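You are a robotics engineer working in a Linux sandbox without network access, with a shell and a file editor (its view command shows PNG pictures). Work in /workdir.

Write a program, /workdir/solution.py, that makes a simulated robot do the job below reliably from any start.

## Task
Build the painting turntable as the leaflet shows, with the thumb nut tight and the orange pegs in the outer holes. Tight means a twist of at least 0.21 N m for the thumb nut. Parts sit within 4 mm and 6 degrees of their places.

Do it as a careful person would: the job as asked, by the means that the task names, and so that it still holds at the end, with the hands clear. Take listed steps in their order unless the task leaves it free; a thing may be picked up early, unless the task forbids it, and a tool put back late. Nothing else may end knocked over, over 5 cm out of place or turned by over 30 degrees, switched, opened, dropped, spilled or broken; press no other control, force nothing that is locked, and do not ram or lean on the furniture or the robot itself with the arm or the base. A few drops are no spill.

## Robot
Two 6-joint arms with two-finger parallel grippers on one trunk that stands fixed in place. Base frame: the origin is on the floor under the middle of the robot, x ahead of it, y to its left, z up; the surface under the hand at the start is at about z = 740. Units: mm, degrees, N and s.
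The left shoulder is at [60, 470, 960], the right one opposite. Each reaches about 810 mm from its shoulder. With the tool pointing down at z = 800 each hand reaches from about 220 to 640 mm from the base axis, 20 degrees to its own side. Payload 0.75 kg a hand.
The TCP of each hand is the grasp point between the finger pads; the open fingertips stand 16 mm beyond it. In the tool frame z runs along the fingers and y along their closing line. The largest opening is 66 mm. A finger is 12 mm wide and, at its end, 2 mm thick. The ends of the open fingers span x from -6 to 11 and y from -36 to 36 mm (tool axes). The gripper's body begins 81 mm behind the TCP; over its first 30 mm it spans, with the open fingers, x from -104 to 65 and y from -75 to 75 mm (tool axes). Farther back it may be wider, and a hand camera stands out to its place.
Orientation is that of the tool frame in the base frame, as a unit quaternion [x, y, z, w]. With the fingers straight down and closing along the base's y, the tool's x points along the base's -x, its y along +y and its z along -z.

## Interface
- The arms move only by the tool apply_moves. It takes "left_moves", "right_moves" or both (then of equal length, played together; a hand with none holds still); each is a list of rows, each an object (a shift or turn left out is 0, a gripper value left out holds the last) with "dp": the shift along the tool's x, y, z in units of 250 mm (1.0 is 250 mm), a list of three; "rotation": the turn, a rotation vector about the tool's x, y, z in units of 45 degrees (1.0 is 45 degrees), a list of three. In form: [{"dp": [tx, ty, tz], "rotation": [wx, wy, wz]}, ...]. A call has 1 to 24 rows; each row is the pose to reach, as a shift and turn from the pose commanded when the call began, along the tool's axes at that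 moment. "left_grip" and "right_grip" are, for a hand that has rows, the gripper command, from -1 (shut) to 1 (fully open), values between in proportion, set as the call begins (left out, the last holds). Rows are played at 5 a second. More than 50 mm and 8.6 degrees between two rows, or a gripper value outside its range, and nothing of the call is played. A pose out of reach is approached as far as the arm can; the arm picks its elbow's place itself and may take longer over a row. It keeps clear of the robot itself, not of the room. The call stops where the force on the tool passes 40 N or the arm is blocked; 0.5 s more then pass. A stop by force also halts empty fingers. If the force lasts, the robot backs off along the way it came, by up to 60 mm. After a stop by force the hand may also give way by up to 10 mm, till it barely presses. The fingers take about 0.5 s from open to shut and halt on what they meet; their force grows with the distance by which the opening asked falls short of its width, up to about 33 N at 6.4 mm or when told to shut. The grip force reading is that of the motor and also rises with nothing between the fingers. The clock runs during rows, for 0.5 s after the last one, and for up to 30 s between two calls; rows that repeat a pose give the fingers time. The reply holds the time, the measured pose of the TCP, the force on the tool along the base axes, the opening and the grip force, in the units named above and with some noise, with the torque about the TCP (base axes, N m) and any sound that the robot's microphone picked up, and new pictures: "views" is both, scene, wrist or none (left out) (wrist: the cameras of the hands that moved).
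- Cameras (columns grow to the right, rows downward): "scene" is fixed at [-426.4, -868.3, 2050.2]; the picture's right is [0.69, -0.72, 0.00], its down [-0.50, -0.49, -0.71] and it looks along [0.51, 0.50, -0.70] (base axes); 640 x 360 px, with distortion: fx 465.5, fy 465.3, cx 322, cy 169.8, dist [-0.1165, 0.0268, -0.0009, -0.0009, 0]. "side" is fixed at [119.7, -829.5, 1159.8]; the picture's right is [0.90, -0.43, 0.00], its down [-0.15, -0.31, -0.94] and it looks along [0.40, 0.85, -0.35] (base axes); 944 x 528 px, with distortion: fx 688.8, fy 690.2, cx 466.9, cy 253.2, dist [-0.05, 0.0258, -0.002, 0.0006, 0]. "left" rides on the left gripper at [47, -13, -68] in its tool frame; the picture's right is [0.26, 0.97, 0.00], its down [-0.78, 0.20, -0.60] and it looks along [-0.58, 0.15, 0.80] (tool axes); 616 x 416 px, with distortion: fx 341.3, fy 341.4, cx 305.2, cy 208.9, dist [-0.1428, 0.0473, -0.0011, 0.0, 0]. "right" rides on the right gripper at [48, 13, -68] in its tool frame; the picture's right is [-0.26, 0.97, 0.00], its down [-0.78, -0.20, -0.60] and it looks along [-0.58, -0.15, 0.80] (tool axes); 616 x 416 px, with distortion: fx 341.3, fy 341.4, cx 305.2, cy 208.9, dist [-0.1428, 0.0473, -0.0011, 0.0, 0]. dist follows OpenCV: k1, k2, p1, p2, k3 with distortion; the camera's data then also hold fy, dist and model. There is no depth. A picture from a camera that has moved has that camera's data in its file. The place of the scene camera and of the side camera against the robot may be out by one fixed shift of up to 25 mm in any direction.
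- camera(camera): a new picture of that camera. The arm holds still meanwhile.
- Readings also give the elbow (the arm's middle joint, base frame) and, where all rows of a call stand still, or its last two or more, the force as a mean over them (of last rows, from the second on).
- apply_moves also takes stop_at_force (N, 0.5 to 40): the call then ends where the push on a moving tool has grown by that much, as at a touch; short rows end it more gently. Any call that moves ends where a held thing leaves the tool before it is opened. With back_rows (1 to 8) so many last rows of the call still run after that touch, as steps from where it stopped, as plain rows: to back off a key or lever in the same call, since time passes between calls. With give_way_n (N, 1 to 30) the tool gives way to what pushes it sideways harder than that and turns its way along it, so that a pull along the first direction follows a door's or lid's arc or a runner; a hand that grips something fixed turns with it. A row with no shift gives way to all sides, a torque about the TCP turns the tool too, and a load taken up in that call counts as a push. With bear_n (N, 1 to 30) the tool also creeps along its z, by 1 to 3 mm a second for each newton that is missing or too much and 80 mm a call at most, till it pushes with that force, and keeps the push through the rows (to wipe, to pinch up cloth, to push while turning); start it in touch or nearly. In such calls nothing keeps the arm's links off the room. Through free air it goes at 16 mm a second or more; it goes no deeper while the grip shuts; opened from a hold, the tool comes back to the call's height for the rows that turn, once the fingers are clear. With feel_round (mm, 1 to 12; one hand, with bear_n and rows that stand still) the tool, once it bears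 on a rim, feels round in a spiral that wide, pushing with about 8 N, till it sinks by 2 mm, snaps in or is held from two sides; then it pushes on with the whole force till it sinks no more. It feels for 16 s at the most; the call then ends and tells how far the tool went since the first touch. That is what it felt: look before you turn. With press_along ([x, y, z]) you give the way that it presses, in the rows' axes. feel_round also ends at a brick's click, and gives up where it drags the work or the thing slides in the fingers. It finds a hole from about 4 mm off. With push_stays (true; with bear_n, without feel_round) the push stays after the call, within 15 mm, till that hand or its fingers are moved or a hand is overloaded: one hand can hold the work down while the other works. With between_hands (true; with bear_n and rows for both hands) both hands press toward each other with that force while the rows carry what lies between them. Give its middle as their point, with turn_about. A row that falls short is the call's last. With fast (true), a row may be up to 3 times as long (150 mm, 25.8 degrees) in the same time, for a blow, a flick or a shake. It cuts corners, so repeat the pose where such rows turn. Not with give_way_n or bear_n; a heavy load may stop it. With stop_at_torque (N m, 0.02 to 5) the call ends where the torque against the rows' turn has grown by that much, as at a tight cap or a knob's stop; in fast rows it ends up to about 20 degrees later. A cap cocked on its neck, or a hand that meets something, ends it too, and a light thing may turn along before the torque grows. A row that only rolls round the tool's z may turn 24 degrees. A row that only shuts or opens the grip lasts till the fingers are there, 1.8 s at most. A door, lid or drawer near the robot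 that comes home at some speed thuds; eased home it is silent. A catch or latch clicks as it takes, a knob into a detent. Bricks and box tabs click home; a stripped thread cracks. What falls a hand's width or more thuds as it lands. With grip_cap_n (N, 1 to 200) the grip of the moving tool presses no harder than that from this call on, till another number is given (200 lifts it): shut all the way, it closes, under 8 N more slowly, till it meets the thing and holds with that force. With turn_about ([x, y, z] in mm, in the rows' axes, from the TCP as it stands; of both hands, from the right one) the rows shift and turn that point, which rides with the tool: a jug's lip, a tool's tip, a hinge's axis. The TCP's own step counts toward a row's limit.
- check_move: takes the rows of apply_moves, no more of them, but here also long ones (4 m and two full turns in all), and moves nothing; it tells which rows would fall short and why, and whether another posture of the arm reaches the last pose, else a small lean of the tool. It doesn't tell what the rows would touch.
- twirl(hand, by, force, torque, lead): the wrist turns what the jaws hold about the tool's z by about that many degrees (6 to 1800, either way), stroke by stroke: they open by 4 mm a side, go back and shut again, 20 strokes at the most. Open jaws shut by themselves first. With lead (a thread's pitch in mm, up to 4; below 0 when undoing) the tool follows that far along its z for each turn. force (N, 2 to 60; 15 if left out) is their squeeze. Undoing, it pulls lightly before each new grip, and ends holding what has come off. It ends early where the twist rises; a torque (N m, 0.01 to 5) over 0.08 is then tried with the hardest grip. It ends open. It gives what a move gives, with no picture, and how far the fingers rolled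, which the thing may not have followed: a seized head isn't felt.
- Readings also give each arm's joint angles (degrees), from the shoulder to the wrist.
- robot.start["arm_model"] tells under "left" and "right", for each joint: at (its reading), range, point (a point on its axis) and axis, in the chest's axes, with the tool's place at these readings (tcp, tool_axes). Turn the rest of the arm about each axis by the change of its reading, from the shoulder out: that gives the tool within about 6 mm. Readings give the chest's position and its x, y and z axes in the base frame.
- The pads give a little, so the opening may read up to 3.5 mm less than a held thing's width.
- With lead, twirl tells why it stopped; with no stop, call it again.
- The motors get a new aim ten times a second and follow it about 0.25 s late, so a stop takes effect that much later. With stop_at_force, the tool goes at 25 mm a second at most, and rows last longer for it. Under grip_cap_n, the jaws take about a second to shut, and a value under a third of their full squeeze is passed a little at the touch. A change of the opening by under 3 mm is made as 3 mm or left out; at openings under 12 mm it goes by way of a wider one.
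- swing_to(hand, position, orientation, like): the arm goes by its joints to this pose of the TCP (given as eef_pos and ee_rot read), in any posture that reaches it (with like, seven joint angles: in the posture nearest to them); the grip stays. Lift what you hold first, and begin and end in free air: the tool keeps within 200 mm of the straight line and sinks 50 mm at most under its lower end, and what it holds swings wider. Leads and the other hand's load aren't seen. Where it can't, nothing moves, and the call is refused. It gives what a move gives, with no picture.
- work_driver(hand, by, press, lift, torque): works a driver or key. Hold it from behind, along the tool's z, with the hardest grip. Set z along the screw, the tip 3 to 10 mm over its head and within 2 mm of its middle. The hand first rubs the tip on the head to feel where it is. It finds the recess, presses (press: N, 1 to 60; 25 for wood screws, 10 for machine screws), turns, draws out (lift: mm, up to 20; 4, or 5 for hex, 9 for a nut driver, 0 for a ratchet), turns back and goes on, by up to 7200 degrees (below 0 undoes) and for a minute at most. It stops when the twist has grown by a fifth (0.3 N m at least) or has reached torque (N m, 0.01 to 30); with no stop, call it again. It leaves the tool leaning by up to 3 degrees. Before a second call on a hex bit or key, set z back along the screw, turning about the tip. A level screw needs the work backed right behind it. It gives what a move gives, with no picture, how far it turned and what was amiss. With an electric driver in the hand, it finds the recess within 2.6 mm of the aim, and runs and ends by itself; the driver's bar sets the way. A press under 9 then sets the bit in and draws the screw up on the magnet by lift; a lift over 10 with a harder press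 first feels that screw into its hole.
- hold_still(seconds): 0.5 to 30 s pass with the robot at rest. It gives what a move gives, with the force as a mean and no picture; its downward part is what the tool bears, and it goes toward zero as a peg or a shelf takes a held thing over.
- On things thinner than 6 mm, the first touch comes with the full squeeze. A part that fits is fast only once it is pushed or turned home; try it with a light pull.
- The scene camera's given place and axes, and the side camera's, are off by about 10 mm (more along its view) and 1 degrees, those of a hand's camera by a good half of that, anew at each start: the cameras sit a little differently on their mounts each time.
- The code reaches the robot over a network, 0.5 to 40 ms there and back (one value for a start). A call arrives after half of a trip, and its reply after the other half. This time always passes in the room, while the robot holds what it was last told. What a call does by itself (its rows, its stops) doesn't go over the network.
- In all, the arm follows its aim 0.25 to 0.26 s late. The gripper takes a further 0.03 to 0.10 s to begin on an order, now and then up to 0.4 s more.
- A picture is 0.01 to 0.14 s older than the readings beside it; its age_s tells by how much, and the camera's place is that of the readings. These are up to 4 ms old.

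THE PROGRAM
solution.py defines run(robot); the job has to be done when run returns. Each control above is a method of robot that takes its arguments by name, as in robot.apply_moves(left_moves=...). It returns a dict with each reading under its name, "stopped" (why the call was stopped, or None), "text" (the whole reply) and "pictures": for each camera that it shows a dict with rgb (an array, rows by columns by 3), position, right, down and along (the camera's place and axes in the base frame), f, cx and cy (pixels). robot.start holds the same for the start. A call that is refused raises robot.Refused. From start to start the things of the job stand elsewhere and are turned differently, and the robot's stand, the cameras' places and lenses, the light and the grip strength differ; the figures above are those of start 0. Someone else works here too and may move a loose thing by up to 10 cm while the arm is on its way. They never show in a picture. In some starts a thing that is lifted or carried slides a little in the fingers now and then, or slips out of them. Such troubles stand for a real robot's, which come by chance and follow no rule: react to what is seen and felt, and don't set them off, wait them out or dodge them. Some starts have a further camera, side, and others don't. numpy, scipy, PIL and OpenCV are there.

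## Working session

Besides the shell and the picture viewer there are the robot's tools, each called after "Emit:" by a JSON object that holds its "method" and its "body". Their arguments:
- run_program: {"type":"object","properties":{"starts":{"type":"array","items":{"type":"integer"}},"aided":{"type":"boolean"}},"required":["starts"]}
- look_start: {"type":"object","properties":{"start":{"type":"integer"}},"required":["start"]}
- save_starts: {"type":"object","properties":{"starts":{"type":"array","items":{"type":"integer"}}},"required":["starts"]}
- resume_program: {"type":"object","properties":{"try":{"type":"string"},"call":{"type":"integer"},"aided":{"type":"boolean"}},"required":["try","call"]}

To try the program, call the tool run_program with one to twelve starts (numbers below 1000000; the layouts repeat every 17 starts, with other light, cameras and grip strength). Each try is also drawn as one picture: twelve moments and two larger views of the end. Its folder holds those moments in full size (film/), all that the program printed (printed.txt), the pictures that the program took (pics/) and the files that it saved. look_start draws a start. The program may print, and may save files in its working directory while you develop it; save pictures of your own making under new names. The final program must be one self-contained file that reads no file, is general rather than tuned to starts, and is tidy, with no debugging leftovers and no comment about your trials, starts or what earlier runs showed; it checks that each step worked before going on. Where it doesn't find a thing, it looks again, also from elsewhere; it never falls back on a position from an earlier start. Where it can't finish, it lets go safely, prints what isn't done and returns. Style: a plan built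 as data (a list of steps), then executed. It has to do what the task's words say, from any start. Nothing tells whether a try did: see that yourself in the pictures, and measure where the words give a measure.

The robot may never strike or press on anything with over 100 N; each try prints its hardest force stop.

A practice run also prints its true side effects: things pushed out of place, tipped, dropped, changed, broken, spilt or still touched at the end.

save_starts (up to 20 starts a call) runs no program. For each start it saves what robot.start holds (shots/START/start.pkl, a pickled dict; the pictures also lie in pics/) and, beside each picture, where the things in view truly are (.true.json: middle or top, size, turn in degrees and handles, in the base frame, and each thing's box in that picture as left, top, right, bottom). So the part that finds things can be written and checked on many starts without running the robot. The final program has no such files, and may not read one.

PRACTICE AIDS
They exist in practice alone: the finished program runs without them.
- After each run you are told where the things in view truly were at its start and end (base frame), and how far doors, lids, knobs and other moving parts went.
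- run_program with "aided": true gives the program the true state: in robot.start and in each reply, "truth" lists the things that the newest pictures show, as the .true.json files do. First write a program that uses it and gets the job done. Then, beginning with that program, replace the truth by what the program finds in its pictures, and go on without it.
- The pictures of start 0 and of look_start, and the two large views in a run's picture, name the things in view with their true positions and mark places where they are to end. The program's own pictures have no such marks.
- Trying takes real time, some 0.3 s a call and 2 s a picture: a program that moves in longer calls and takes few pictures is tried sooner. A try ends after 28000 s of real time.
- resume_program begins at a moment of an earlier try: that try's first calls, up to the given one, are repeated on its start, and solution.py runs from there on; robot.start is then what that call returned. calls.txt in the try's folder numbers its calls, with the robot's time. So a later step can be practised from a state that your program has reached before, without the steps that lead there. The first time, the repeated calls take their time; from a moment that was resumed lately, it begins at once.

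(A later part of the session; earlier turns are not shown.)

```bash
cd /workdir && cat src/g_handling.py src/h_building.py
```

```text
# ---------------------------------------------------------------- handling things

PINCH = np.array([2.4, 0.0, 13.0])
TILTS = (0, 12, -12, 24, -24, 36, -36, 46, -46, 56, -56)
HOVER = 50.0
SURVEY = {'right': [(320, -40), (330, -260), (330, -470), (560, -480), (720, -440), (720, -240), (540, -260)],
          'left': [(680, 250), (700, 400), (560, 320), (430, 390), (430, 200)]}


def hold_at(spot, tilt):
    """The tool's pose in a part's axes, with its lowest corner at the spot's height."""
    rise = 2.8 * np.cos(np.radians(tilt)) + 5.0 * abs(np.sin(np.radians(tilt)))
    return spot @ shift(z=rise) @ turn('y', tilt) @ DOWN @ shift(*-PINCH)


def view_pose(arm, point, azimuth, slant, distance, roll):
    """The tool's pose from which the camera looks at a point."""
    camera = (shift(*point) @ turn('z', -arm.sign * azimuth) @ turn('y', -slant) @ DOWN
              @ turn('z', 90 - arm.sign * roll) @ shift(z=-distance))
    return camera @ inv(arm.mount)


@dataclass
class Load:
    thing: Thing
    pose: np.ndarray   # in the tool's axes
    width: float       # the opening that was read when it was taken


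@dataclass
class Grasp:
    cost: float
    tool: np.ndarray
    opening: float


class Hands:
    """Moves the arms clear of things, and takes and sets down parts."""

    def __init__(self, robot):
        self.robot = robot
        self.arms = {side: Arm(robot, side) for side in ('right', 'left')}
        self.bench = Bench()

    def other(self, arm):
        return self.arms['left' if arm.side == 'right' else 'right']

    # -- getting about

    def room(self, arm, pose):
        """How near the hand and its load come to anything at this pose."""
        bodies, without = [(hand_shape(round(arm.width)), pose)], ()
        if arm.load:
            bodies.append((arm.load.thing.shape, pose @ arm.load.pose))
            without = (arm.load.thing,)
        return min(min(self.bench.clearance(shape, place, without), put(place, shape.skin)[:, 2].min() - TABLE)
                   for shape, place in bodies)

    def raised(self, arm, pose, height):
        """Joint angles above a pose, drawn toward the shoulder as far as the reach needs."""
        lowest = at(pose)[2] - 16
        if arm.load:
            lowest = min(lowest, put(pose @ arm.load.pose, arm.load.thing.shape.skin)[:, 2].min())
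        pose = lifted(pose, max(0.0, height - lowest))
        inward = unit((arm.shoulder - at(pose)) * (1, 1, 0))
        for distance in range(0, 200, 8):
            joints = arm.joints_for(shift(*inward * distance) @ pose, slack=4.0)
            if joints is not None:
                return joints
        return arm.joints_for(self.rest_pose(arm))

    def travel(self, arm, pose):
        """Goes to a pose by the lowest way that keeps well clear of everything."""
        goal = arm.joints_for(pose, slack=1.5)
        if goal is None:
            raise Trouble('a place is out of reach')
        enough = min(25.0, 0.85 * self.room(arm, arm.pose), 0.85 * self.room(arm, pose))
        best = -np.inf, None
        for height in (0, 800, 870, 900, 950):
            ends = [self.raised(arm, end, height) for end in (arm.pose, pose)]
            legs = [(arm.joints, ends[0], 20.0), (*ends, 42.0), (ends[1], goal, 20.0)]
            legs = [leg for leg in legs if np.abs(leg[1] - leg[0]).max() > 0.05] or legs[-1:]
            spare = min(self.room(arm, arm.pose_at(joints))
                        - (25.0 if norm(at(arm.pose_at(joints)) - at(pose)) > 60
                           and norm(at(arm.pose_at(joints)) - at(arm.pose)) > 60 and pace > 20 else enough)
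                        for start, end, pace in legs for joints in arm.rows_to(start, end, 25.0))
            if spare > best[0]:
                best = spare, legs
            if spare >= 0:
                break
        note('  travel', arm.side, height, round(best[0], 1), round(enough, 1))  # dbg
        if best[0] < -20:
            raise Trouble('there is no free way for the %s hand' % arm.side)
        arm.follow([leg[1] for leg in best[1]], [leg[2] for leg in best[1]])

    def rest_pose(self, arm):
        point = np.array([250, arm.sign * 440, 1020])
        return shift(*point) @ turn('z', bearing_of(point - arm.shoulder)) @ DOWN

    def park(self, arm):
        if not arm.clamp and norm(at(arm.pose) - at(self.rest_pose(arm))) > 30:
            self.travel(arm, self.rest_pose(arm))

    def views_of(self, arm, point, distance):
        """Reachable poses from which to look at a point, each from another side."""
        radial = -arm.sign * bearing_of(point - arm.shoulder)
        for swing, least, roll in ((0, 0, 150), (50, 25, 60), (-50, 25, 150), (0, 35, 0), (110, 20, -90)):
            for slant in range(least, 61, 5):
                pose = view_pose(arm, point, radial + swing, slant, distance, roll)
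                if arm.joints_for(pose, slack=-2.0) is not None and self.room(arm, pose) > 20:
                    yield pose
                    break

    def lookout(self, arm, tool, clear):
        """A pose a little back from a grasp, with a good view of it."""
        pose = lifted(tool, clear + 5) @ shift(z=-25)
        return pose if arm.joints_for(pose) is not None and self.room(arm, pose) > 10 else lifted(tool, HOVER)

    def look_from(self, arm, pose):
        self.travel(arm, pose)
        return arm.look()

    # -- choosing grasps

    def rate(self, arm, tool, width, without, rise=HOVER):
        """The cost of opening or shutting the fingers at this pose, and the best opening."""
        joints = [arm.joints_for(lifted(tool, height), slack=-2.0) for height in (0, rise)]
        if joints[0] is None or joints[1] is None or abs(tool[2, 1]) > 0.06:
            return None
        if np.abs(joints[1] - joints[0]).max() > 40:
            return None
        strain = (max(0, 45 - joints[1][2]) / 8 + max(0, 40 - min(joints[0][4], joints[1][4])) / 6
                  + abs(joints[0][5]) / 400)
        best = None
        for spare in (22, 12):
            opening = min(round(width + spare), round(WIDEST))
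            hand = hand_shape(opening)
            gap = min(self.bench.clearance(hand, lifted(tool, height), without) for height in (4, 20, rise))
            gap = min(gap, put(tool, hand.skin[hand.skin[:, 2] < -10])[:, 2].min() - TABLE)
            cost = strain + 25 / max(gap, 0.1) + 10 / spare
            if gap > 2.0 and (best is None or cost < best.cost):
                best = Grasp(cost, tool, opening)
            if gap > 8:
                break
        return best

    def cheapest(self, arm, tools, width, without, rise=HOVER):
        rated = [self.rate(arm, tool, width, without, rise) for tool in tools]
        return min(filter(None, rated), key=lambda grasp: grasp.cost, default=None)

    def choose_grasp(self, arm, thing, places, tilts=TILTS, rise=HOVER):
        """The best way to take a thing so that it can be let go at one of the places."""
        kind, best = thing.kind, None
        for tilt in tilts:
            if best and abs(tilt) / 8 + 3 > best.cost:
                break
            for spot in kind.spots:
                hold = hold_at(spot, tilt)
                if (places[0] @ hold)[2, 2] > 0:
                    continue
                take = self.cheapest(arm, [thing.pose @ same @ hold for same in kind.alike],
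                                     kind.width, (thing,))
                leave = take and self.cheapest(arm, [place @ hold for place in places], kind.width, (thing,), rise)
                if leave:
                    take.cost += leave.cost + abs(tilt) / 8
                    if best is None or take.cost < best.cost:
                        best = take
        return best

    # -- finding things

    def missing(self, side):
        return [kind for kind in KINDS.values() if kind.side == side
                and sum(thing.shape is kind.shape for thing in self.bench.things) < kind.count]

    def survey(self, arm):
        """Looks the arm's side of the table over until all its parts are known."""
        pictures = []
        for sweep in range(3):
            for x, y in SURVEY[arm.side]:
                views = list(self.views_of(arm, np.array([x, y, TABLE + 10]), 340))
                if views:
                    pictures.append(self.look_from(arm, views[sweep % len(views)]))
            for _ in range(2):
                doubtful = [spot for kind in self.missing(arm.side) for spot in find(kind, pictures, self.bench)[:2]]
                if not self.missing(arm.side):
                    return
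                for spot in doubtful:
                    for pose in list(self.views_of(arm, spot, 200))[sweep:sweep + 2]:
                        pictures.append(self.look_from(arm, pose))
            pictures = pictures[-10:]
        note('missing', [kind.shape.name for kind in self.missing(arm.side)])  # dbg

    def see_again(self, thing, pictures, half):
        """Measures a resting thing anew; False if it is not there."""
        others = self.bench.solids(thing)
        fit = examine(thing.shape, [thing.pose], pictures, others, half)
        note('  see', thing.shape.name, fit, 'moved', (at(fit.pose) - at(thing.pose)).round(1))  # dbg
        snap('see ' + thing.shape.name, pictures[-1], [(thing.shape, fit.pose)], others)  # dbg
        if fit.sure(0.15):
            thing.pose = fit.pose
        return fit.sure(0.15)

    def lose(self, thing):
        """Forgets where a part was, looks for it, and gives up the present try."""
        self.bench.things.remove(thing)
        self.survey(self.arms[thing.kind.side])
        raise Trouble('the %s was not where it had been' % thing.shape.name)

    # -- taking and letting go

    def take(self, arm, thing, places, tilts=TILTS, rise=HOVER):
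        """Takes a part in a way that lets it be brought to one of the places."""
        for _ in range(3):
            grasp = self.choose_grasp(arm, thing, places, tilts, rise)
            if grasp is None:
                raise Trouble('there is no way to take the %s' % thing.shape.name)
            hold, before = inv(thing.pose) @ grasp.tool, thing.pose
            note('  grasp', thing.shape.name, thing.pose, 'tool', grasp.tool, 'cost', grasp.cost, 'opening', grasp.opening)  # dbg
            clear = thing.shape.points_at(thing.pose)[:, 2].max() - put(grasp.tool, PINCH)[2] + 8
            arm.grip(grasp.opening + 20)
            pictures = [self.look_from(arm, self.lookout(arm, grasp.tool, clear))]
            if not self.see_again(thing, pictures, 10):
                self.lose(thing)
            if norm(at(thing.pose) - at(before)) < 8:
                break
        arm.settle(lifted(thing.pose @ hold, clear), 1.0)
        if not self.see_again(thing, pictures + [arm.look()], 4):
            self.lose(thing)
        arm.grip(grasp.opening)
        arm.peck(thing.pose @ hold, clear - 8)
        error = step_of(inv(arm.pose) @ thing.pose @ hold)
        arm.grip(0)
        note('  shut', arm.width, arm.reply[arm.side + '_gripper_force'], 'error', error)  # dbg
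        if not -4.5 < arm.width - thing.kind.width < 2.5 or arm.width < 0.8:
            self.let_go(arm, grasp.opening)
            self.lose(thing)
        arm.load = Load(thing, motion(error * (1, 0, 1, 0, 1, 0)) @ inv(hold), arm.width)
        self.rise(arm, 40)
        self.see_load(arm, arm.look())

    def rise(self, arm, height):
        start = arm.pose
        arm.goal = arm.joints.copy()
        arm.steer(lifted(start, 8))
        for step in np.linspace(8, height, int(np.ceil((height - 8) / 18)) + 1)[1:]:
            arm.steer(lifted(start, step), 0.3)

    def see_load(self, arm, picture):
        """Measures how the part sits between the fingers, where it may slide and swing."""
        load, shape = arm.load, arm.load.thing.shape
        pivot, pose = picture.tool @ shift(*PINCH), picture.tool @ load.pose
        doubt = [1.5, 0.3, 1.0, 0.5, 2, 0.5]
        fit = refine([(picture, shape)], pose, doubt, pivot=pivot, reach=1.2)
        swung = [pivot @ turn('y', angle) @ inv(pivot) @ pose for angle in spread(18, 6)]
        found, _ = seek(shape, swung, [picture], grid(x=(6, 1), z=(8, 1), ry=(3, 1.5)), 1.0, pivot=pivot)
        other = refine([(picture, shape)], found, doubt, pivot=pivot, reach=1.0)
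        note('  load', shape.name, fit, 'change', step_of(inv(pivot) @ fit.pose @ inv(pose) @ pivot), 'or', other.match, step_of(inv(pivot) @ other.pose @ inv(pose) @ pivot).round(1), 'width', arm.width)  # dbg
        if other.match > fit.match + 0.12:
            fit = other
        snap('load ' + shape.name, picture, [(shape, fit.pose)])  # dbg
        if fit.sure(0.05):
            load.pose = inv(picture.tool) @ fit.pose

    def let_go(self, arm, opening):
        """Opens the fingers and draws them straight up."""
        if arm.load:
            arm.load.thing.pose = arm.pose @ arm.load.pose
        arm.load = None
        arm.grip(opening)
        self.rise(arm, 40)

    def best_place(self, arm, places, rise=HOVER):
        """Of these poses for the load, the one that the hand has most room for."""
        thing = arm.load.thing
        grasp = self.cheapest(arm, [place @ inv(arm.load.pose) for place in places], thing.kind.width, (thing,), rise)
        if grasp is None:
            raise Trouble('the %s cannot be brought to its place' % thing.shape.name)
        return grasp.tool @ arm.load.pose, grasp.opening

    def set_down(self, arm, places):
        place, opening = self.best_place(arm, places)
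        tool, thing = place @ inv(arm.load.pose), arm.load.thing
        self.travel(arm, lifted(tool, 25))
        arm.settle(lifted(tool, 7), 1.2)
        arm.peck(lifted(tool, -2), 5)
        self.let_go(arm, opening)
        thing.pose = place
        self.see_again(thing, [arm.look()], 6)


# ---------------------------------------------------------------- getting ready

# Views of the base: azimuth, slant, distance and the camera's roll.
FAR_VIEWS = [(30, 40, 340, 0), (20, 58, 380, 30), (0, 45, 300, 0), (80, 30, 300, 150), (140, 15, 230, -90),
             (100, 45, 300, -90), (60, 45, 380, -90), (60, 15, 230, -90), (-20, 45, 380, 120)]
NEAR_VIEWS = [(60, 20, 260, 0), (60, 5, 230, 150), (120, 30, 230, -90), (0, 30, 230, 60), (60, 10, 230, -90)]
WORK_X, WORK_YAW = 328.0, -7.0
LIFT = 9.0


class Preparer(Hands):
    """Calibrates the hands, finds the parts and brings the base into reach."""

    def __init__(self, robot):
        super().__init__(robot)
        self.calibration = Calibration(list(self.arms.values()))
        self.calibration.new_place(self.bench.base.pose)

    def use(self, side):
        arm = self.arms[side]
        self.park(self.other(arm))
        return arm

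    # -- calibrating

    def look_at_base(self, arm, views, swings):
        pictures, swings = [], list(swings)
        for view in views:
            pose = view_pose(arm, at(self.bench.base.pose), *view)
            if arm.joints_for(pose) is not None and self.room(arm, pose) > 20:
                pictures.append(self.look_from(arm, pose))
                if arm.side not in self.calibration.sightings:
                    arm.grip(30)
                    self.calibration.see_fingers([pictures[-1], arm.look()])
                    arm.grip(WIDEST)
                fit = self.calibration.see_base(pictures[-1], swings[0])
                note('  base', arm.side, view, fit)  # dbg
                if fit.good(0.6, 0.25) and swings[1:]:
                    swings.pop(0)
                self.bench.move_base(self.calibration.base())
        for picture in pictures:
            if not self.calibration.agrees(picture):
                self.calibration.see_base(picture, 1.0)
        self.bench.move_base(self.calibration.base())
        note('calibrated', arm.side, self.bench.base.pose, arm.offsets, np.sqrt((self.calibration.misses(self.calibration.values) ** 2).mean(1)))  # dbg
        if sum(map(self.calibration.agrees, pictures)) < 3:
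            raise Trouble('the %s camera does not find the base' % arm.side)
        return pictures

    def calibrate(self):
        pictures = []
        for side in self.arms:
            own = self.look_at_base(self.use(side), FAR_VIEWS, (14, 8, 6, 6, 4, 3))
            self.calibration.see_fingers(own)
            self.calibration.see_white(own)
            pictures += own
        for picture in pictures:
            picture.place()
        self.bench.move_base(self.calibration.base())
        self.bench.things.append(Thing(LEAFLET, find_leaflet(pictures, self.bench).pose))

    def find_parts(self):
        for side in ('left', 'right'):
            self.survey(self.use(side))
        panels = sorted(self.bench.loose(PANEL), key=lambda panel: at(panel.pose)[1])
        middle = np.mean([at(panel.pose) for panel in panels], 0)
        self.bench.things.append(Thing(RACK, shift(*middle[:2], TABLE) @ turn('z', yaw_of(panels[0].pose))))
        for thing in self.bench.things: note('thing', thing.shape.name, thing.pose)  # dbg

    # -- moving the base

    def way_gap(self, thing, way):
        """How near a thing lies to the way that the base is slid along."""
        points = thing.shape.points_at(thing.pose) * (1, 1, 0)
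        return min(BASE.gap_to(put(inv(pose), points) * (1, 1, 0) - UP) for pose in way)

    def plan_way(self):
        """Poses of the base from where it is to where both arms reach all of it."""
        start = self.bench.base.pose
        fixed = [thing for thing in self.bench.things if thing.shape in (RACK, PANEL, POST)]
        for y in range(45, -21, -5):
            goal = shift(WORK_X, y, at(start)[2]) @ turn('z', WORK_YAW)
            bend = shift(min(at(start)[0], WORK_X + 90), min(at(start)[1], y), at(start)[2])
            way = [between(a, b, share) for a, b in ((start, bend), (bend, goal))
                   for share in np.linspace(0, 1, int(norm(at(b) - at(a)) / 7) + 2)[1:]]
            if all(self.way_gap(thing, way[::-2]) > min(12, self.way_gap(thing, [start]) - 1) for thing in fixed):
                break
        return way

    def free_places(self, arm, thing):
        """Poses for a thing, resting as it does, on a free spot near the arm."""
        level = turn('z', -yaw_of(thing.pose)) @ shift(*-thing.middle * (1, 1, 0)) @ thing.pose
        spots = [shift(x, arm.sign * y) for x in range(270, 500, 25) for y in range(175, 480, 25)]
        around = block_shape('', (-45, 45), (-45, 45), (0, 30), 15.0)

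        def worth(spot):
            gap = self.bench.clearance(around, lifted(spot, TABLE), (thing,))
            return gap - norm(at(spot)[:2] - (380, arm.sign * 250)) / 30
        spot = max(spots, key=worth)
        return [spot @ yaw @ level for yaw in ROUND]

    def move_aside(self, arm, thing, places):
        self.take(arm, thing, places)
        self.set_down(arm, places)

    def clear_way(self):
        way = self.plan_way()
        note('way', way[-1])  # dbg
        for thing in list(self.bench.things):
            if thing.shape in (BEARING, HUB, NUT, PEG, CROSS_ARM):
                if self.way_gap(thing, way) < min(18, self.way_gap(thing, [self.bench.base.pose]) - 2):
                    arm = self.use('right')
                    self.move_aside(arm, thing, self.free_places(arm, thing))

    def draw_base(self):
        """Takes the base by its pin, bears most of its weight and slides it nearer."""
        arm, base, way = self.use('right'), self.bench.base, self.plan_way()
        start, width = base.pose, 10
        best = np.inf, None
        for tilt, yaw in itertools.product(range(12, 58, 4), range(-15, 90, 8)):
            hold, cost = turn('z', yaw) @ hold_at(shift(z=5), -tilt), tilt / 8
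            for pose in [start] + way[::-6]:
                grasp = cost < best[0] and self.rate(arm, pose @ hold, width, (base,))
                cost = max(cost, tilt / 8 + grasp.cost) if grasp else np.inf
            best = min(best, (cost, hold), key=lambda entry: entry[0])
        hold = best[1]
        if hold is None:
            raise Trouble('the pin of the base is out of reach')
        note('hold', start @ hold)  # dbg
        arm.grip(width + 24)
        self.travel(arm, lifted(start @ hold, HOVER))
        arm.settle(lifted(start @ hold, PIN_HEIGHT), 1.0)
        arm.peck(start @ hold, PIN_HEIGHT - 8)
        arm.grip(0)
        note('  shut', arm.width)  # dbg
        taken, pin = arm.pose, put(inv(arm.pose), at(start) + UP * 10)
        pull = unit(at(way[-1]) - at(start)) * 2.5
        for share in (0.5, 1.0):
            arm.steer(taken, force=share * (pull + UP * LIFT))
        for pose in way + way[-1:] * 3:
            for _ in range(6):
                here = put(arm.pose, pin) * (1, 1, 0)
                lag = at(pose) * (1, 1, 0) - here
                twist = wrap(yaw_of(pose) - yaw_of(arm.pose @ inv(taken) @ start))
                note('    drag', here, lag, twist, (arm.command - arm.joints).round(1), arm.force, arm.width, put(arm.pose, pin)[2])  # dbg
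                arm.tug(shift(*here + 0.6 * lag) @ turn('z', 0.4 * twist) @ shift(*-here) @ arm.pose)
                if norm(lag) < 14:
                    break
            else:
                raise Trouble('the base does not slide')
        arm.relax()
        yaw = yaw_of(arm.pose @ inv(taken) @ start)
        self.bench.move_base(shift(*put(arm.pose, pin)[:2], at(start)[2]) @ turn('z', yaw))
        note('dragged', base.pose)  # dbg
        self.let_go(arm, width + 24)

    def measure_base(self):
        self.calibration.new_place(self.bench.base.pose)
        for side, swings in (('right', (14, 3, 2)), ('left', (4, 2))):
            arm = self.use(side)
            arm.grip(WIDEST)
            self.look_at_base(arm, NEAR_VIEWS, swings)
```

```bash
cd /workdir && cat src/i_fitting.py; cat dev/runner.py dev/hooks.py dev/off.py build.py; cat dev/cfg.json
```

```text
# ---------------------------------------------------------------- building

HELD_YAW = 105.0
HOPS = [(*(0.8 * np.sqrt(n) * np.array([np.cos(2.4 * n), np.sin(2.4 * n)])), 0) for n in range(10)]
SEATED = [1.5, 1.5, 2.0, 2.0, 2.0, 3.0]
SNUG, TIGHT = 0.14, 0.40    # N m as the wrist reads them, with its own friction


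@dataclass(eq=False)
class Seat:
    """Where a part belongs."""
    part: Shape
    pose: np.ndarray   # in the axes of the base or, for what the hub carries, of the hub
    mouth: float       # how far above its place it begins to enter
    tilts: tuple = TILTS

    @property
    def on_hub(self):
        return self.part in TURNING[1:]


class Builder(Preparer):
    """Fits the parts."""

    def posts_of(self, seat):
        point = put(self.bench.base.pose, at(seat.pose))
        return sorted(self.bench.fitted(POST), key=lambda post: norm(at(post.pose) - point))[:2]

    def place_of(self, seat):
        frame = self.bench.fitted(HUB)[0] if seat.on_hub else self.bench.base
        place = frame.pose @ seat.pose
        if seat.part is PANEL:
            a, b = [put(inv(place) @ post.pose, UP * POST_HEIGHT) * (1, 1, 0) for post in self.posts_of(seat)]
            place = place @ shift(*(a + b) / 2) @ turn('z', wrap(bearing_of(b - a), 180))
        return place

    def fetch(self, arm, seat):
        """Takes a part for a seat, by way of a free spot if need be."""
        things = [thing for thing in self.bench.loose(seat.part) if thing.pose[2, 2] * seat.pose[2, 2] > -0.5]
        thing = min(things, key=lambda thing: norm(at(thing.pose) - arm.shoulder))
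        task = [self.place_of(seat) @ same for same in thing.kind.alike], seat.tilts, seat.mouth + 22
        if self.choose_grasp(arm, thing, *task) is None:
            spots = [spot for spot in self.free_places(arm, thing)[::2]
                     if self.choose_grasp(arm, Thing(thing.shape, spot), *task)]
            self.move_aside(arm, thing, spots)
        self.take(arm, thing, *task)

    def see_host(self, arm, seat, picture):
        """Measures what the load goes onto; returns how far the seat seems out of its place."""
        load, pivot = arm.load, shift(*at(self.place_of(seat)))
        held = load.thing.shape.solids_at(picture.tool @ load.pose)
        if seat.on_hub and self.bench.fitted(CROSS_ARM):
            host, others = self.bench.cross(), np.r_[self.bench.solids(load.thing, *self.bench.turning()), held]
            self.see_cross(picture, 8, others)
            host = self.bench.cross()
        else:
            host = self.bench.base
            if seat.part is PANEL:
                host = min(self.posts_of(seat), key=lambda post: put(inv(picture.tool), at(post.pose))[0])
                pivot = shift(*put(host.pose, UP * POST_HEIGHT))
            others = np.r_[self.bench.solids(load.thing, host), held]
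        fit = refine([(picture, host.shape)], host.pose, [1.5, 1.5, 0.6, 0.2, 0.2, 0.4], others, pivot, 2.0)
        note('  host', host.shape.name, fit, 'change', step_of(inv(pivot) @ fit.pose @ inv(host.pose) @ pivot))  # dbg
        snap('host', picture, [(host.shape, fit.pose), (load.thing.shape, picture.tool @ load.pose)], others)  # dbg
        return fit.pose @ inv(host.pose) if fit.good(0.45, 0.03, 0.2) else np.eye(4)

    def line_up(self, arm, seat, same):
        """Measures the load and its seat; returns the pose that the load must get."""
        picture = arm.look()
        self.see_load(arm, picture)
        return self.see_host(arm, seat, picture) @ self.place_of(seat) @ same

    def height(self, arm, place):
        """How far the load is above its place."""
        feet = arm.load.thing.kind.feet
        return (put(arm.pose @ arm.load.pose, feet) - put(place, feet))[:, 2].max()

    def enter(self, arm, seat, place):
        """Leads the load into the mouth of its seat; a panel sways so that each end finds its groove."""
        tool, feet = place @ inv(arm.load.pose), put(arm.load.pose, KINDS[seat.part].feet)
        arm.settle(lifted(tool, seat.mouth + 6), 0.5, feet)
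        start = self.height(arm, place)
        note('  above', arm.miss(tool, feet).round(1).tolist())  # dbg
        self.see_host(arm, seat, arm.look())  # dbg
        if seat.part is PANEL:
            arm.sink(tool, np.linspace(start, seat.mouth - 12, 49), 1.8 * np.sin(np.arange(49) * np.pi / 4))
        else:
            arm.sink(tool, np.linspace(start, seat.mouth - 8, 5))
        if self.height(arm, place) > seat.mouth - 5 and arm.force[2] < 6:
            arm.sink(tool, np.linspace(seat.mouth - 8, seat.mouth - 12, 3))
        self.see_load(arm, arm.look())
        note('  entered to', self.height(arm, place), 'of', seat.mouth, inv(place) @ arm.pose @ arm.load.pose, arm.force)  # dbg
        return self.height(arm, place) < seat.mouth - 4.5

    def lower(self, arm, seat, place):
        """Pushes the load down until it goes no further; tells whether it is then home."""
        tool, aim = place @ inv(arm.load.pose), self.height(arm, place)
        arm.steer(lifted(tool, aim - 3))
        aim -= 3
        while aim > -10 and self.height(arm, place) < aim + 6:
            step = np.clip(aim / 2, 4, 18)
            arm.sink(tool, np.linspace(aim, aim - step, 4))
            aim -= step
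        self.see_load(arm, arm.look())
        left = self.height(arm, place)
        note('  lowered to', left, 'aim', aim, inv(place) @ arm.pose @ arm.load.pose, arm.force)  # dbg
        arm.sink(tool, np.linspace(aim, left - 1, 3))
        return left < 2.5

    def insert(self, arm, seat, same):
        self.travel(arm, lifted(self.place_of(seat) @ same @ inv(arm.load.pose), seat.mouth + 20))
        for hop in HOPS:
            place = shift(*hop) @ self.line_up(arm, seat, same)
            if self.enter(arm, seat, place) and self.lower(arm, seat, place):
                return
            self.rise(arm, seat.mouth + 22 - self.height(arm, place))
        raise Trouble('the %s does not go in' % seat.part.name)

    def see_seated(self, thing, pictures):
        others = self.bench.solids(thing)
        fit = examine(thing.shape, [thing.pose], pictures, others, 2, doubt=SEATED)
        note('fitted', thing.shape.name, fit, 'off', step_of(inv(thing.pose) @ fit.pose).round(1))  # dbg
        snap('fitted ' + thing.shape.name, pictures[-1], [(thing.shape, fit.pose)], others)  # dbg
        return fit

    def fit(self, seat):
        kind = KINDS[seat.part]
        arm = self.use(kind.side)
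        if seat.on_hub:
            self.look_at_cross(arm)
        if seat.part is PANEL:
            self.look_at_posts(arm, self.posts_of(seat))
        self.fetch(arm, seat)
        thing = arm.load.thing
        place, opening = self.best_place(arm, [self.place_of(seat) @ same for same in kind.alike], seat.mouth + 22)
        self.insert(arm, seat, inv(self.place_of(seat)) @ place)
        self.let_go(arm, opening)
        thing.pose, thing.fitted = self.place_of(seat), True
        self.see_seated(thing, [arm.look()])

    def look_at_posts(self, arm, posts):
        """Measures how the posts lean in their sockets."""
        for post in posts:
            top = put(post.pose, UP * POST_HEIGHT)
            picture, others = self.look_from(arm, next(self.views_of(arm, top, 160))), self.bench.solids(post)
            pose, _ = seek(POST, [post.pose], [picture], grid(rx=(3, 0.5), ry=(3, 0.5)), 0.8, others, post.pose)
            fit = refine([(picture, POST)], pose, [0.4, 0.4, 0.5, 2, 2, 2], others, pose, 1.5)
            note('  post', fit, 'top', put(inv(self.bench.base.pose) @ fit.pose, UP * POST_HEIGHT).round(1))  # dbg
            snap('post', picture, [(POST, fit.pose)], others)  # dbg
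            if fit.good():
                post.pose = fit.pose

    # -- the cross and its nut

    def see_cross(self, picture, swing, others):
        """Measures how the hub is turned, with all that it carries."""
        cross, axis = self.bench.cross(), self.bench.base.pose
        turned = [axis @ turn('z', angle) @ inv(axis) @ cross.pose for angle in spread(swing, 4)]
        pose, _ = seek(cross.shape, turned, [picture], grid(rz=(2, 0.7), x=(2, 1), y=(2, 1)), 1.0, others, axis)
        fit = refine([(picture, cross.shape)], pose, [1, 1, 1, 0.3, 0.3, 3], others, axis, 1.5)
        note('  cross', fit, 'spin', wrap(yaw_of(fit.pose) - yaw_of(cross.pose)))  # dbg
        snap('cross', picture, [(cross.shape, fit.pose)], others)  # dbg
        if fit.good(0.5, 0.05):
            self.bench.spin(wrap(yaw_of(fit.pose) - yaw_of(cross.pose)))
        return fit.good(0.5, 0.05)

    def look_at_cross(self, arm):
        arm.grip(WIDEST)
        for pose in self.views_of(arm, put(self.bench.base.pose, UP * 40), 200):
            if self.see_cross(self.look_from(arm, pose), 44, self.bench.solids(*self.bench.turning())):
                return
        raise Trouble('the hub is not seen')

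    def turn_cross(self, yaw, within):
        """Turns the cross until one of its arms points this way."""
        arm, upper, axis = self.use('right'), self.bench.fitted(CROSS_ARM)[-1], self.bench.base.pose
        for _ in range(4):
            self.look_at_cross(arm)
            angle = wrap(yaw - yaw_of(upper.pose), 90)
            if abs(angle) < within:
                return
            swings = [axis @ turn('z', share * angle) @ inv(axis) for share in np.linspace(0, 1, 5)]
            grasp = self.choose_grasp(arm, upper, [swings[-1] @ upper.pose @ same for same in CROSS_ARMS.alike])
            tool = lifted(grasp.tool, 3)
            arm.grip(grasp.opening)
            self.travel(arm, lifted(tool, 45))
            arm.settle(lifted(tool, 25), 1.0)
            arm.peck(tool, 15)
            arm.grip(0)
            for swing in swings[1:]:
                arm.steer(swing @ tool, 0.3)
            self.bench.spin(angle)
            self.let_go(arm, grasp.opening)
        raise Trouble('the cross does not turn')

    def square_cross(self):
        self.turn_cross(yaw_of(self.bench.base.pose), 2.0)

    def hold_cross(self):
        """The left hand takes the end of a cross arm, so that the hub cannot turn."""
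        self.turn_cross(HELD_YAW, 6.0)
        arm, hub = self.use('left'), self.bench.fitted(HUB)[0]
        end = hub.pose @ turn('z', 90 * round((HELD_YAW - yaw_of(hub.pose)) / 90)) @ shift(z=HUB_BODY)
        tool = end @ hold_at(shift(74, 0, 0), 60)
        arm.grip(44)
        self.travel(arm, lifted(tool, 47))
        arm.settle(lifted(tool, 24), 1.0)
        arm.peck(tool, 16)
        arm.grip(0)
        note('  holds', arm.width, arm.joints)  # dbg
        if abs(arm.width - CROSS_ARMS.width) > 4:
            self.let_go(arm, 44)
            raise Trouble('the left hand has missed the cross')
        arm.clamp = Thing(hand_shape(22), arm.pose)
        self.bench.things.append(arm.clamp)

    def free_cross(self):
        arm = self.arms['left']
        self.bench.things.remove(arm.clamp)
        arm.clamp = None
        self.let_go(arm, 44)

    def stroke_start(self, arm, tools):
        """Of these poses, the one from which the wrist has half a turn clear of the left hand."""
        return min(tools, key=lambda tool: abs(arm.joints_for(tool, slack=200)[5] + 125))

    def start_nut(self, seat):
        """Sets the nut on the stud and turns it until a light pull does not lift it."""
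        arm = self.use('right')
        self.fetch(arm, seat)
        nut, place = arm.load.thing, self.place_of(seat)
        same = inv(place) @ self.stroke_start(arm, [place @ same @ inv(arm.load.pose) for same in NUTS.alike]) @ arm.load.pose
        for hop in HOPS:
            self.travel(arm, lifted(self.place_of(seat) @ same @ inv(arm.load.pose), seat.mouth + 20))
            tool, feet = shift(*hop) @ self.line_up(arm, seat, same) @ inv(arm.load.pose), at(arm.load.pose)
            arm.settle(lifted(tool, seat.mouth + 6), 0.5, feet)
            arm.sink(tool, np.linspace(arm.miss(tool, feet)[2], seat.mouth - 5, 5))
            note('  nut rests', arm.miss(tool, feet))  # dbg
            arm.roll(180)
            before = arm.pose
            arm.steer(before, force=UP * 10)
            rise = arm.miss(before)[2]
            note('  nut pulled', rise, arm.force)  # dbg
            arm.steer(before)
            if rise < 3:
                self.let_go(arm, 44)
                nut.pose, nut.fitted = self.place_of(seat), True
                return
            self.rise(arm, 20)
        raise Trouble('the nut does not take the thread')

    def tighten_nut(self):
        arm, nut = self.use('right'), self.bench.fitted(NUT)[0]
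        tool = self.stroke_start(arm, [nut.pose @ same @ hold_at(shift(-2.4, 0, 8), 0) for same in NUTS.alike])
        for _ in range(20):
            arm.grip(44)
            self.travel(arm, lifted(tool, 22))
            arm.peck(tool, 8, learn=0.5)
            arm.grip(0)
            if abs(arm.width - NUTS.width) > 4:
                raise Trouble('the nut is not on the stud')
            turned, twists = 0.0, [0.0]
            while turned < 179 and np.mean(twists[-2:]) < TIGHT:
                angle = min(180 - turned, 30 if max(twists) < SNUG else 5)
                twists.append(arm.roll(angle))
                turned += angle
            note('  stroke', turned, np.round(twists[1:], 2), arm.width, arm.miss(tool).round(1))  # dbg
            arm.roll(arm.joints[5] - arm.command[5])
            arm.grip(44)
            self.rise(arm, 22)
            if np.mean(twists[-2:]) >= TIGHT:
                return
        raise Trouble('the nut does not get tight')


# ---------------------------------------------------------------- the plan

SOCKET_DEPTH = 16.0
POST_TILTS = (0, -12, 12, -24, -36, -46)
CROSS_TOP = HUB_BODY + ARM_HEIGHT
STUD = HUB_HEIGHT - HUB_BODY
PLAN = [
    ('calibrate the hands', Builder.calibrate),
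    ('find the parts', Builder.find_parts),
    ('clear the way of the base', Builder.clear_way),
    ('draw the base nearer', Builder.draw_base),
    ('measure the base', Builder.measure_base),
    ('fit the bearing', Builder.fit, Seat(BEARING, shift(), PIN_HEIGHT)),
    ('fit the hub', Builder.fit,
     Seat(HUB, shift(z=BEARING_HEIGHT) @ turn('z', HELD_YAW - WORK_YAW), PIN_HEIGHT - BEARING_HEIGHT)),
    ('fit the lower cross arm', Builder.fit, Seat(CROSS_ARM, shift(z=HUB_BODY), STUD)),
    ('fit the upper cross arm', Builder.fit, Seat(CROSS_ARM, shift(z=HUB_BODY) @ turn('z', 90) @ FLIPPED, STUD - 6)),
    ('hold the cross', Builder.hold_cross),
    ('start the thumb nut', Builder.start_nut, Seat(NUT, shift(z=CROSS_TOP), STUD - ARM_HEIGHT, (0,))),
    ('tighten the thumb nut', Builder.tighten_nut),
    ('let go of the cross', Builder.free_cross),
    *[('fit peg %d' % number, Builder.fit, Seat(PEG, yaw @ shift(OUTER_HOLE, 0, CROSS_TOP - PEG_PIN), PEG_PIN))
      for number, yaw in enumerate(turns(360, 90), 1)],
    *[('fit post %d' % number, Builder.fit, Seat(POST, shift(x * SOCKETS, y * SOCKETS, -SOCKET_DEPTH), SOCKET_DEPTH, POST_TILTS))
      for number, (x, y) in enumerate([(1, -1), (-1, -1), (1, 1), (-1, 1)], 1)],
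    *[('fit panel %d' % number, Builder.fit, Seat(PANEL, turn('z', yaw) @ shift(0, -SOCKETS), POST_HEIGHT - SOCKET_DEPTH))
      for number, yaw in enumerate([0, 90, 270, 180], 1)],
    ('square the cross with the base', Builder.square_cross),
]
import os
os.environ.setdefault('OMP_NUM_THREADS','1'); os.environ.setdefault('OPENBLAS_NUM_THREADS','1')
import sys,pickle,time,json,traceback,io
import sol
from sol import *
cv2.setNumThreads(1)
class Proxy:
    def __init__(s,robot): s.r=robot; s.start=robot.start; s.Refused=robot.Refused
    def __getattr__(s,name):
        f=getattr(s.r,name)
        def g(**k):
            sol.CALLS[0]+=1; r=f(**k)
            t=r.get('text','')
            for l in t.splitlines():
                if any(w in l.lower() for w in ('sound','heard','stopped','reach','slid','left the')): note('!!',l[:200])
            return r
        return g
SHARED={'shape:'+s.name:s for s in list(KINDS)+[BASE,LEAFLET,RACK,STAND,hand_shape(22)]}
class P(pickle.Pickler):
    def persistent_id(s,o):
        if isinstance(o,Proxy): return 'robot'
        if isinstance(o,Shape): return 'shape:'+o.name
def load(f,robot):
    class U(pickle.Unpickler):
        def persistent_load(s,i): return robot if i=='robot' else SHARED[i]
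    return U(open(f,'rb')).load()
def save(b,f):
    for a in b.arms.values(): a.reply={k:v for k,v in a.reply.items() if k!='pictures'}
    P(open(f,'wb')).dump(b)
def run(robot):
    cfg=json.load(open('/workdir/dev/cfg.json')); robot=Proxy(robot); sol.LOG[0]=open('log.txt','w'); t0=time.time()
    first=0
    if cfg.get('state'):
        b=load(cfg['state'],robot); first,sol.CALLS[0]=map(int,os.path.basename(cfg['state'])[:-4].split('_')[1:])
        first=cfg.get('first',first)
        for a in b.arms.values(): a.__dict__.setdefault('clamp',None)
        for t in cfg.get('do',[]): exec(t,dict(vars(sol),b=b))
    else: b=Builder(robot)
    if cfg.get('script'):
        exec(open(cfg['script']).read(),dict(vars(sol),b=b,robot=robot,save=save)); return
    for i in range(first,min(len(PLAN),cfg.get('last',99))):
        note('=== step',i,PLAN[i][0],'wall %.0f cpu %.0f'%(time.time()-t0,time.process_time()))
        try: PLAN[i][1](b,*PLAN[i][2:])
        except Exception: note(traceback.format_exc()); print('failed in step',i,traceback.format_exc()[-600:]); return
        save(b,'state_%d_%d.pkl'%(i+1,sol.CALLS[0]))
    print('done wall %.0f cpu %.0f calls %d'%(time.time()-t0,time.process_time(),sol.CALLS[0]))
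import os as _os, time as _time
np.set_printoptions(suppress=True,precision=2,linewidth=200)
LOG=[None]; CALLS=[0]; SHOTS=[0]
def _fmt(x):
    if isinstance(x,Fit): return '[%s m%.2f s%.2f t%.2f]'%(_fmt(x.pose),x.match,x.seen,x.tint)
    if isinstance(x,np.ndarray) and x.shape==(4,4): return '(%.1f %.1f %.1f y%.1f l%.1f)'%(*at(x),yaw_of(x),lean_of(x))
    if isinstance(x,(float,np.floating)): return '%.2f'%x
    return str(x)
def note(*a):
    if LOG[0]: LOG[0].write('%4d '%CALLS[0]+' '.join(map(_fmt,a))+'\n'); LOG[0].flush()
def trace(arm,pose,learn,force):
    e=arm.miss(pose); r=pose[:3,:3]@step_of(inv(pose)@arm.pose)[3:]
    note('      .',arm.side[0],'z%.1f'%at(pose)[2],'e',e.round(1),'r',r.round(1),'dq',(arm.joints-arm.goal).round(2),'tr',(arm.command-arm.joints).round(1),'F',arm.force.round(0),'' if learn else 'hold',np.array(force).round(0) if np.any(force) else '')
def snap(name,p,items,others=None):
    if not LOG[0]: return
    im=cv2.resize((255*(p.rgb[...,::-1]/255.)**.7).astype('u1'),None,fx=2,fy=2,interpolation=cv2.INTER_CUBIC)
    for (shape,pose),col in zip(items,[(0,0,255),(255,255,0),(255,0,255)]*5):
        si=Sight(p,shape,pose,NO_SOLIDS if others is None else others)
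        for u in p.project(put(pose,si.edges[:,:3])):
            u=u*2+.5; cv2.circle(im,(int(u[0]*16),int(u[1]*16)),20,col,-1,cv2.LINE_AA,4)
    cv2.putText(im,'%d %s'%(CALLS[0],name),(5,25),0,.9,(0,255,255),2)
    _os.makedirs('snaps',exist_ok=True); cv2.imwrite('snaps/%04d_%s.jpg'%(CALLS[0],name.replace(' ','_')),im)
    import copy,pickle as _pk
    q=copy.copy(p); q.arm=copy.copy(p.arm); q.arm.robot=None; q.arm.reply=None; q.arm.load=None
    _pk.dump((q,[(sh.name,po) for sh,po in items],others),open('snaps/%04d_%s.pkl'%(CALLS[0],name.replace(' ','_')),'wb'))
import os
os.environ.setdefault('OMP_NUM_THREADS','1'); os.environ.setdefault('OPENBLAS_NUM_THREADS','1')
import sys; sys.path.insert(0,'/workdir/dev')
from dbg import *
import runner,sol
sol.LOG[0]=None
def state(f): return runner.load(f,None)
def snapload(f):
    p,items,others=pickle.load(open(f,'rb')); return p,[(SHAPES[n],po) for n,po in items],others
def rect(p,pose,half=(20,20),s=15,grid=5,g=.5):
    xs=(np.arange(2*half[0]*s)+.5)/s-half[0]; ys=half[1]-(np.arange(2*half[1]*s)+.5)/s
    pts=np.dstack(np.meshgrid(xs,ys,[0.])); u=p.project(put(pose,pts)).astype('f4')
    im=cv2.remap(bgr(p,g),u[...,0],u[...,1],cv2.INTER_CUBIC)
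    for x in np.arange(-200,200,grid):
        for y in np.arange(-200,200,grid):
            c=(int((x+half[0])*s),int((half[1]-y)*s))
            cv2.circle(im,c,2 if (x or y) else 4,(0,255,255) if (x%10 or y%10) else (255,0,255),-1)
    return im
import glob,sys,re
src=''.join(open(f).read() for f in sorted(glob.glob('/workdir/src/[a-z]_*.py')))
open('/workdir/dev/sol.py','w').write(src+'\n\n'+open('/workdir/dev/hooks.py').read())
clean=''.join(l for l in src.splitlines(True) if not l.rstrip().endswith('# dbg'))
open('/workdir/dev/final.py','w').write(clean)
if 'final' in sys.argv: open('/workdir/solution.py','w').write(clean)
{"state":"/workdir/runs/032_start5/state_22_323.pkl","first":21,"last":25,"do":["for t in b.bench.fitted(POST): t.pose=lifted(t.pose,4)"]}
```

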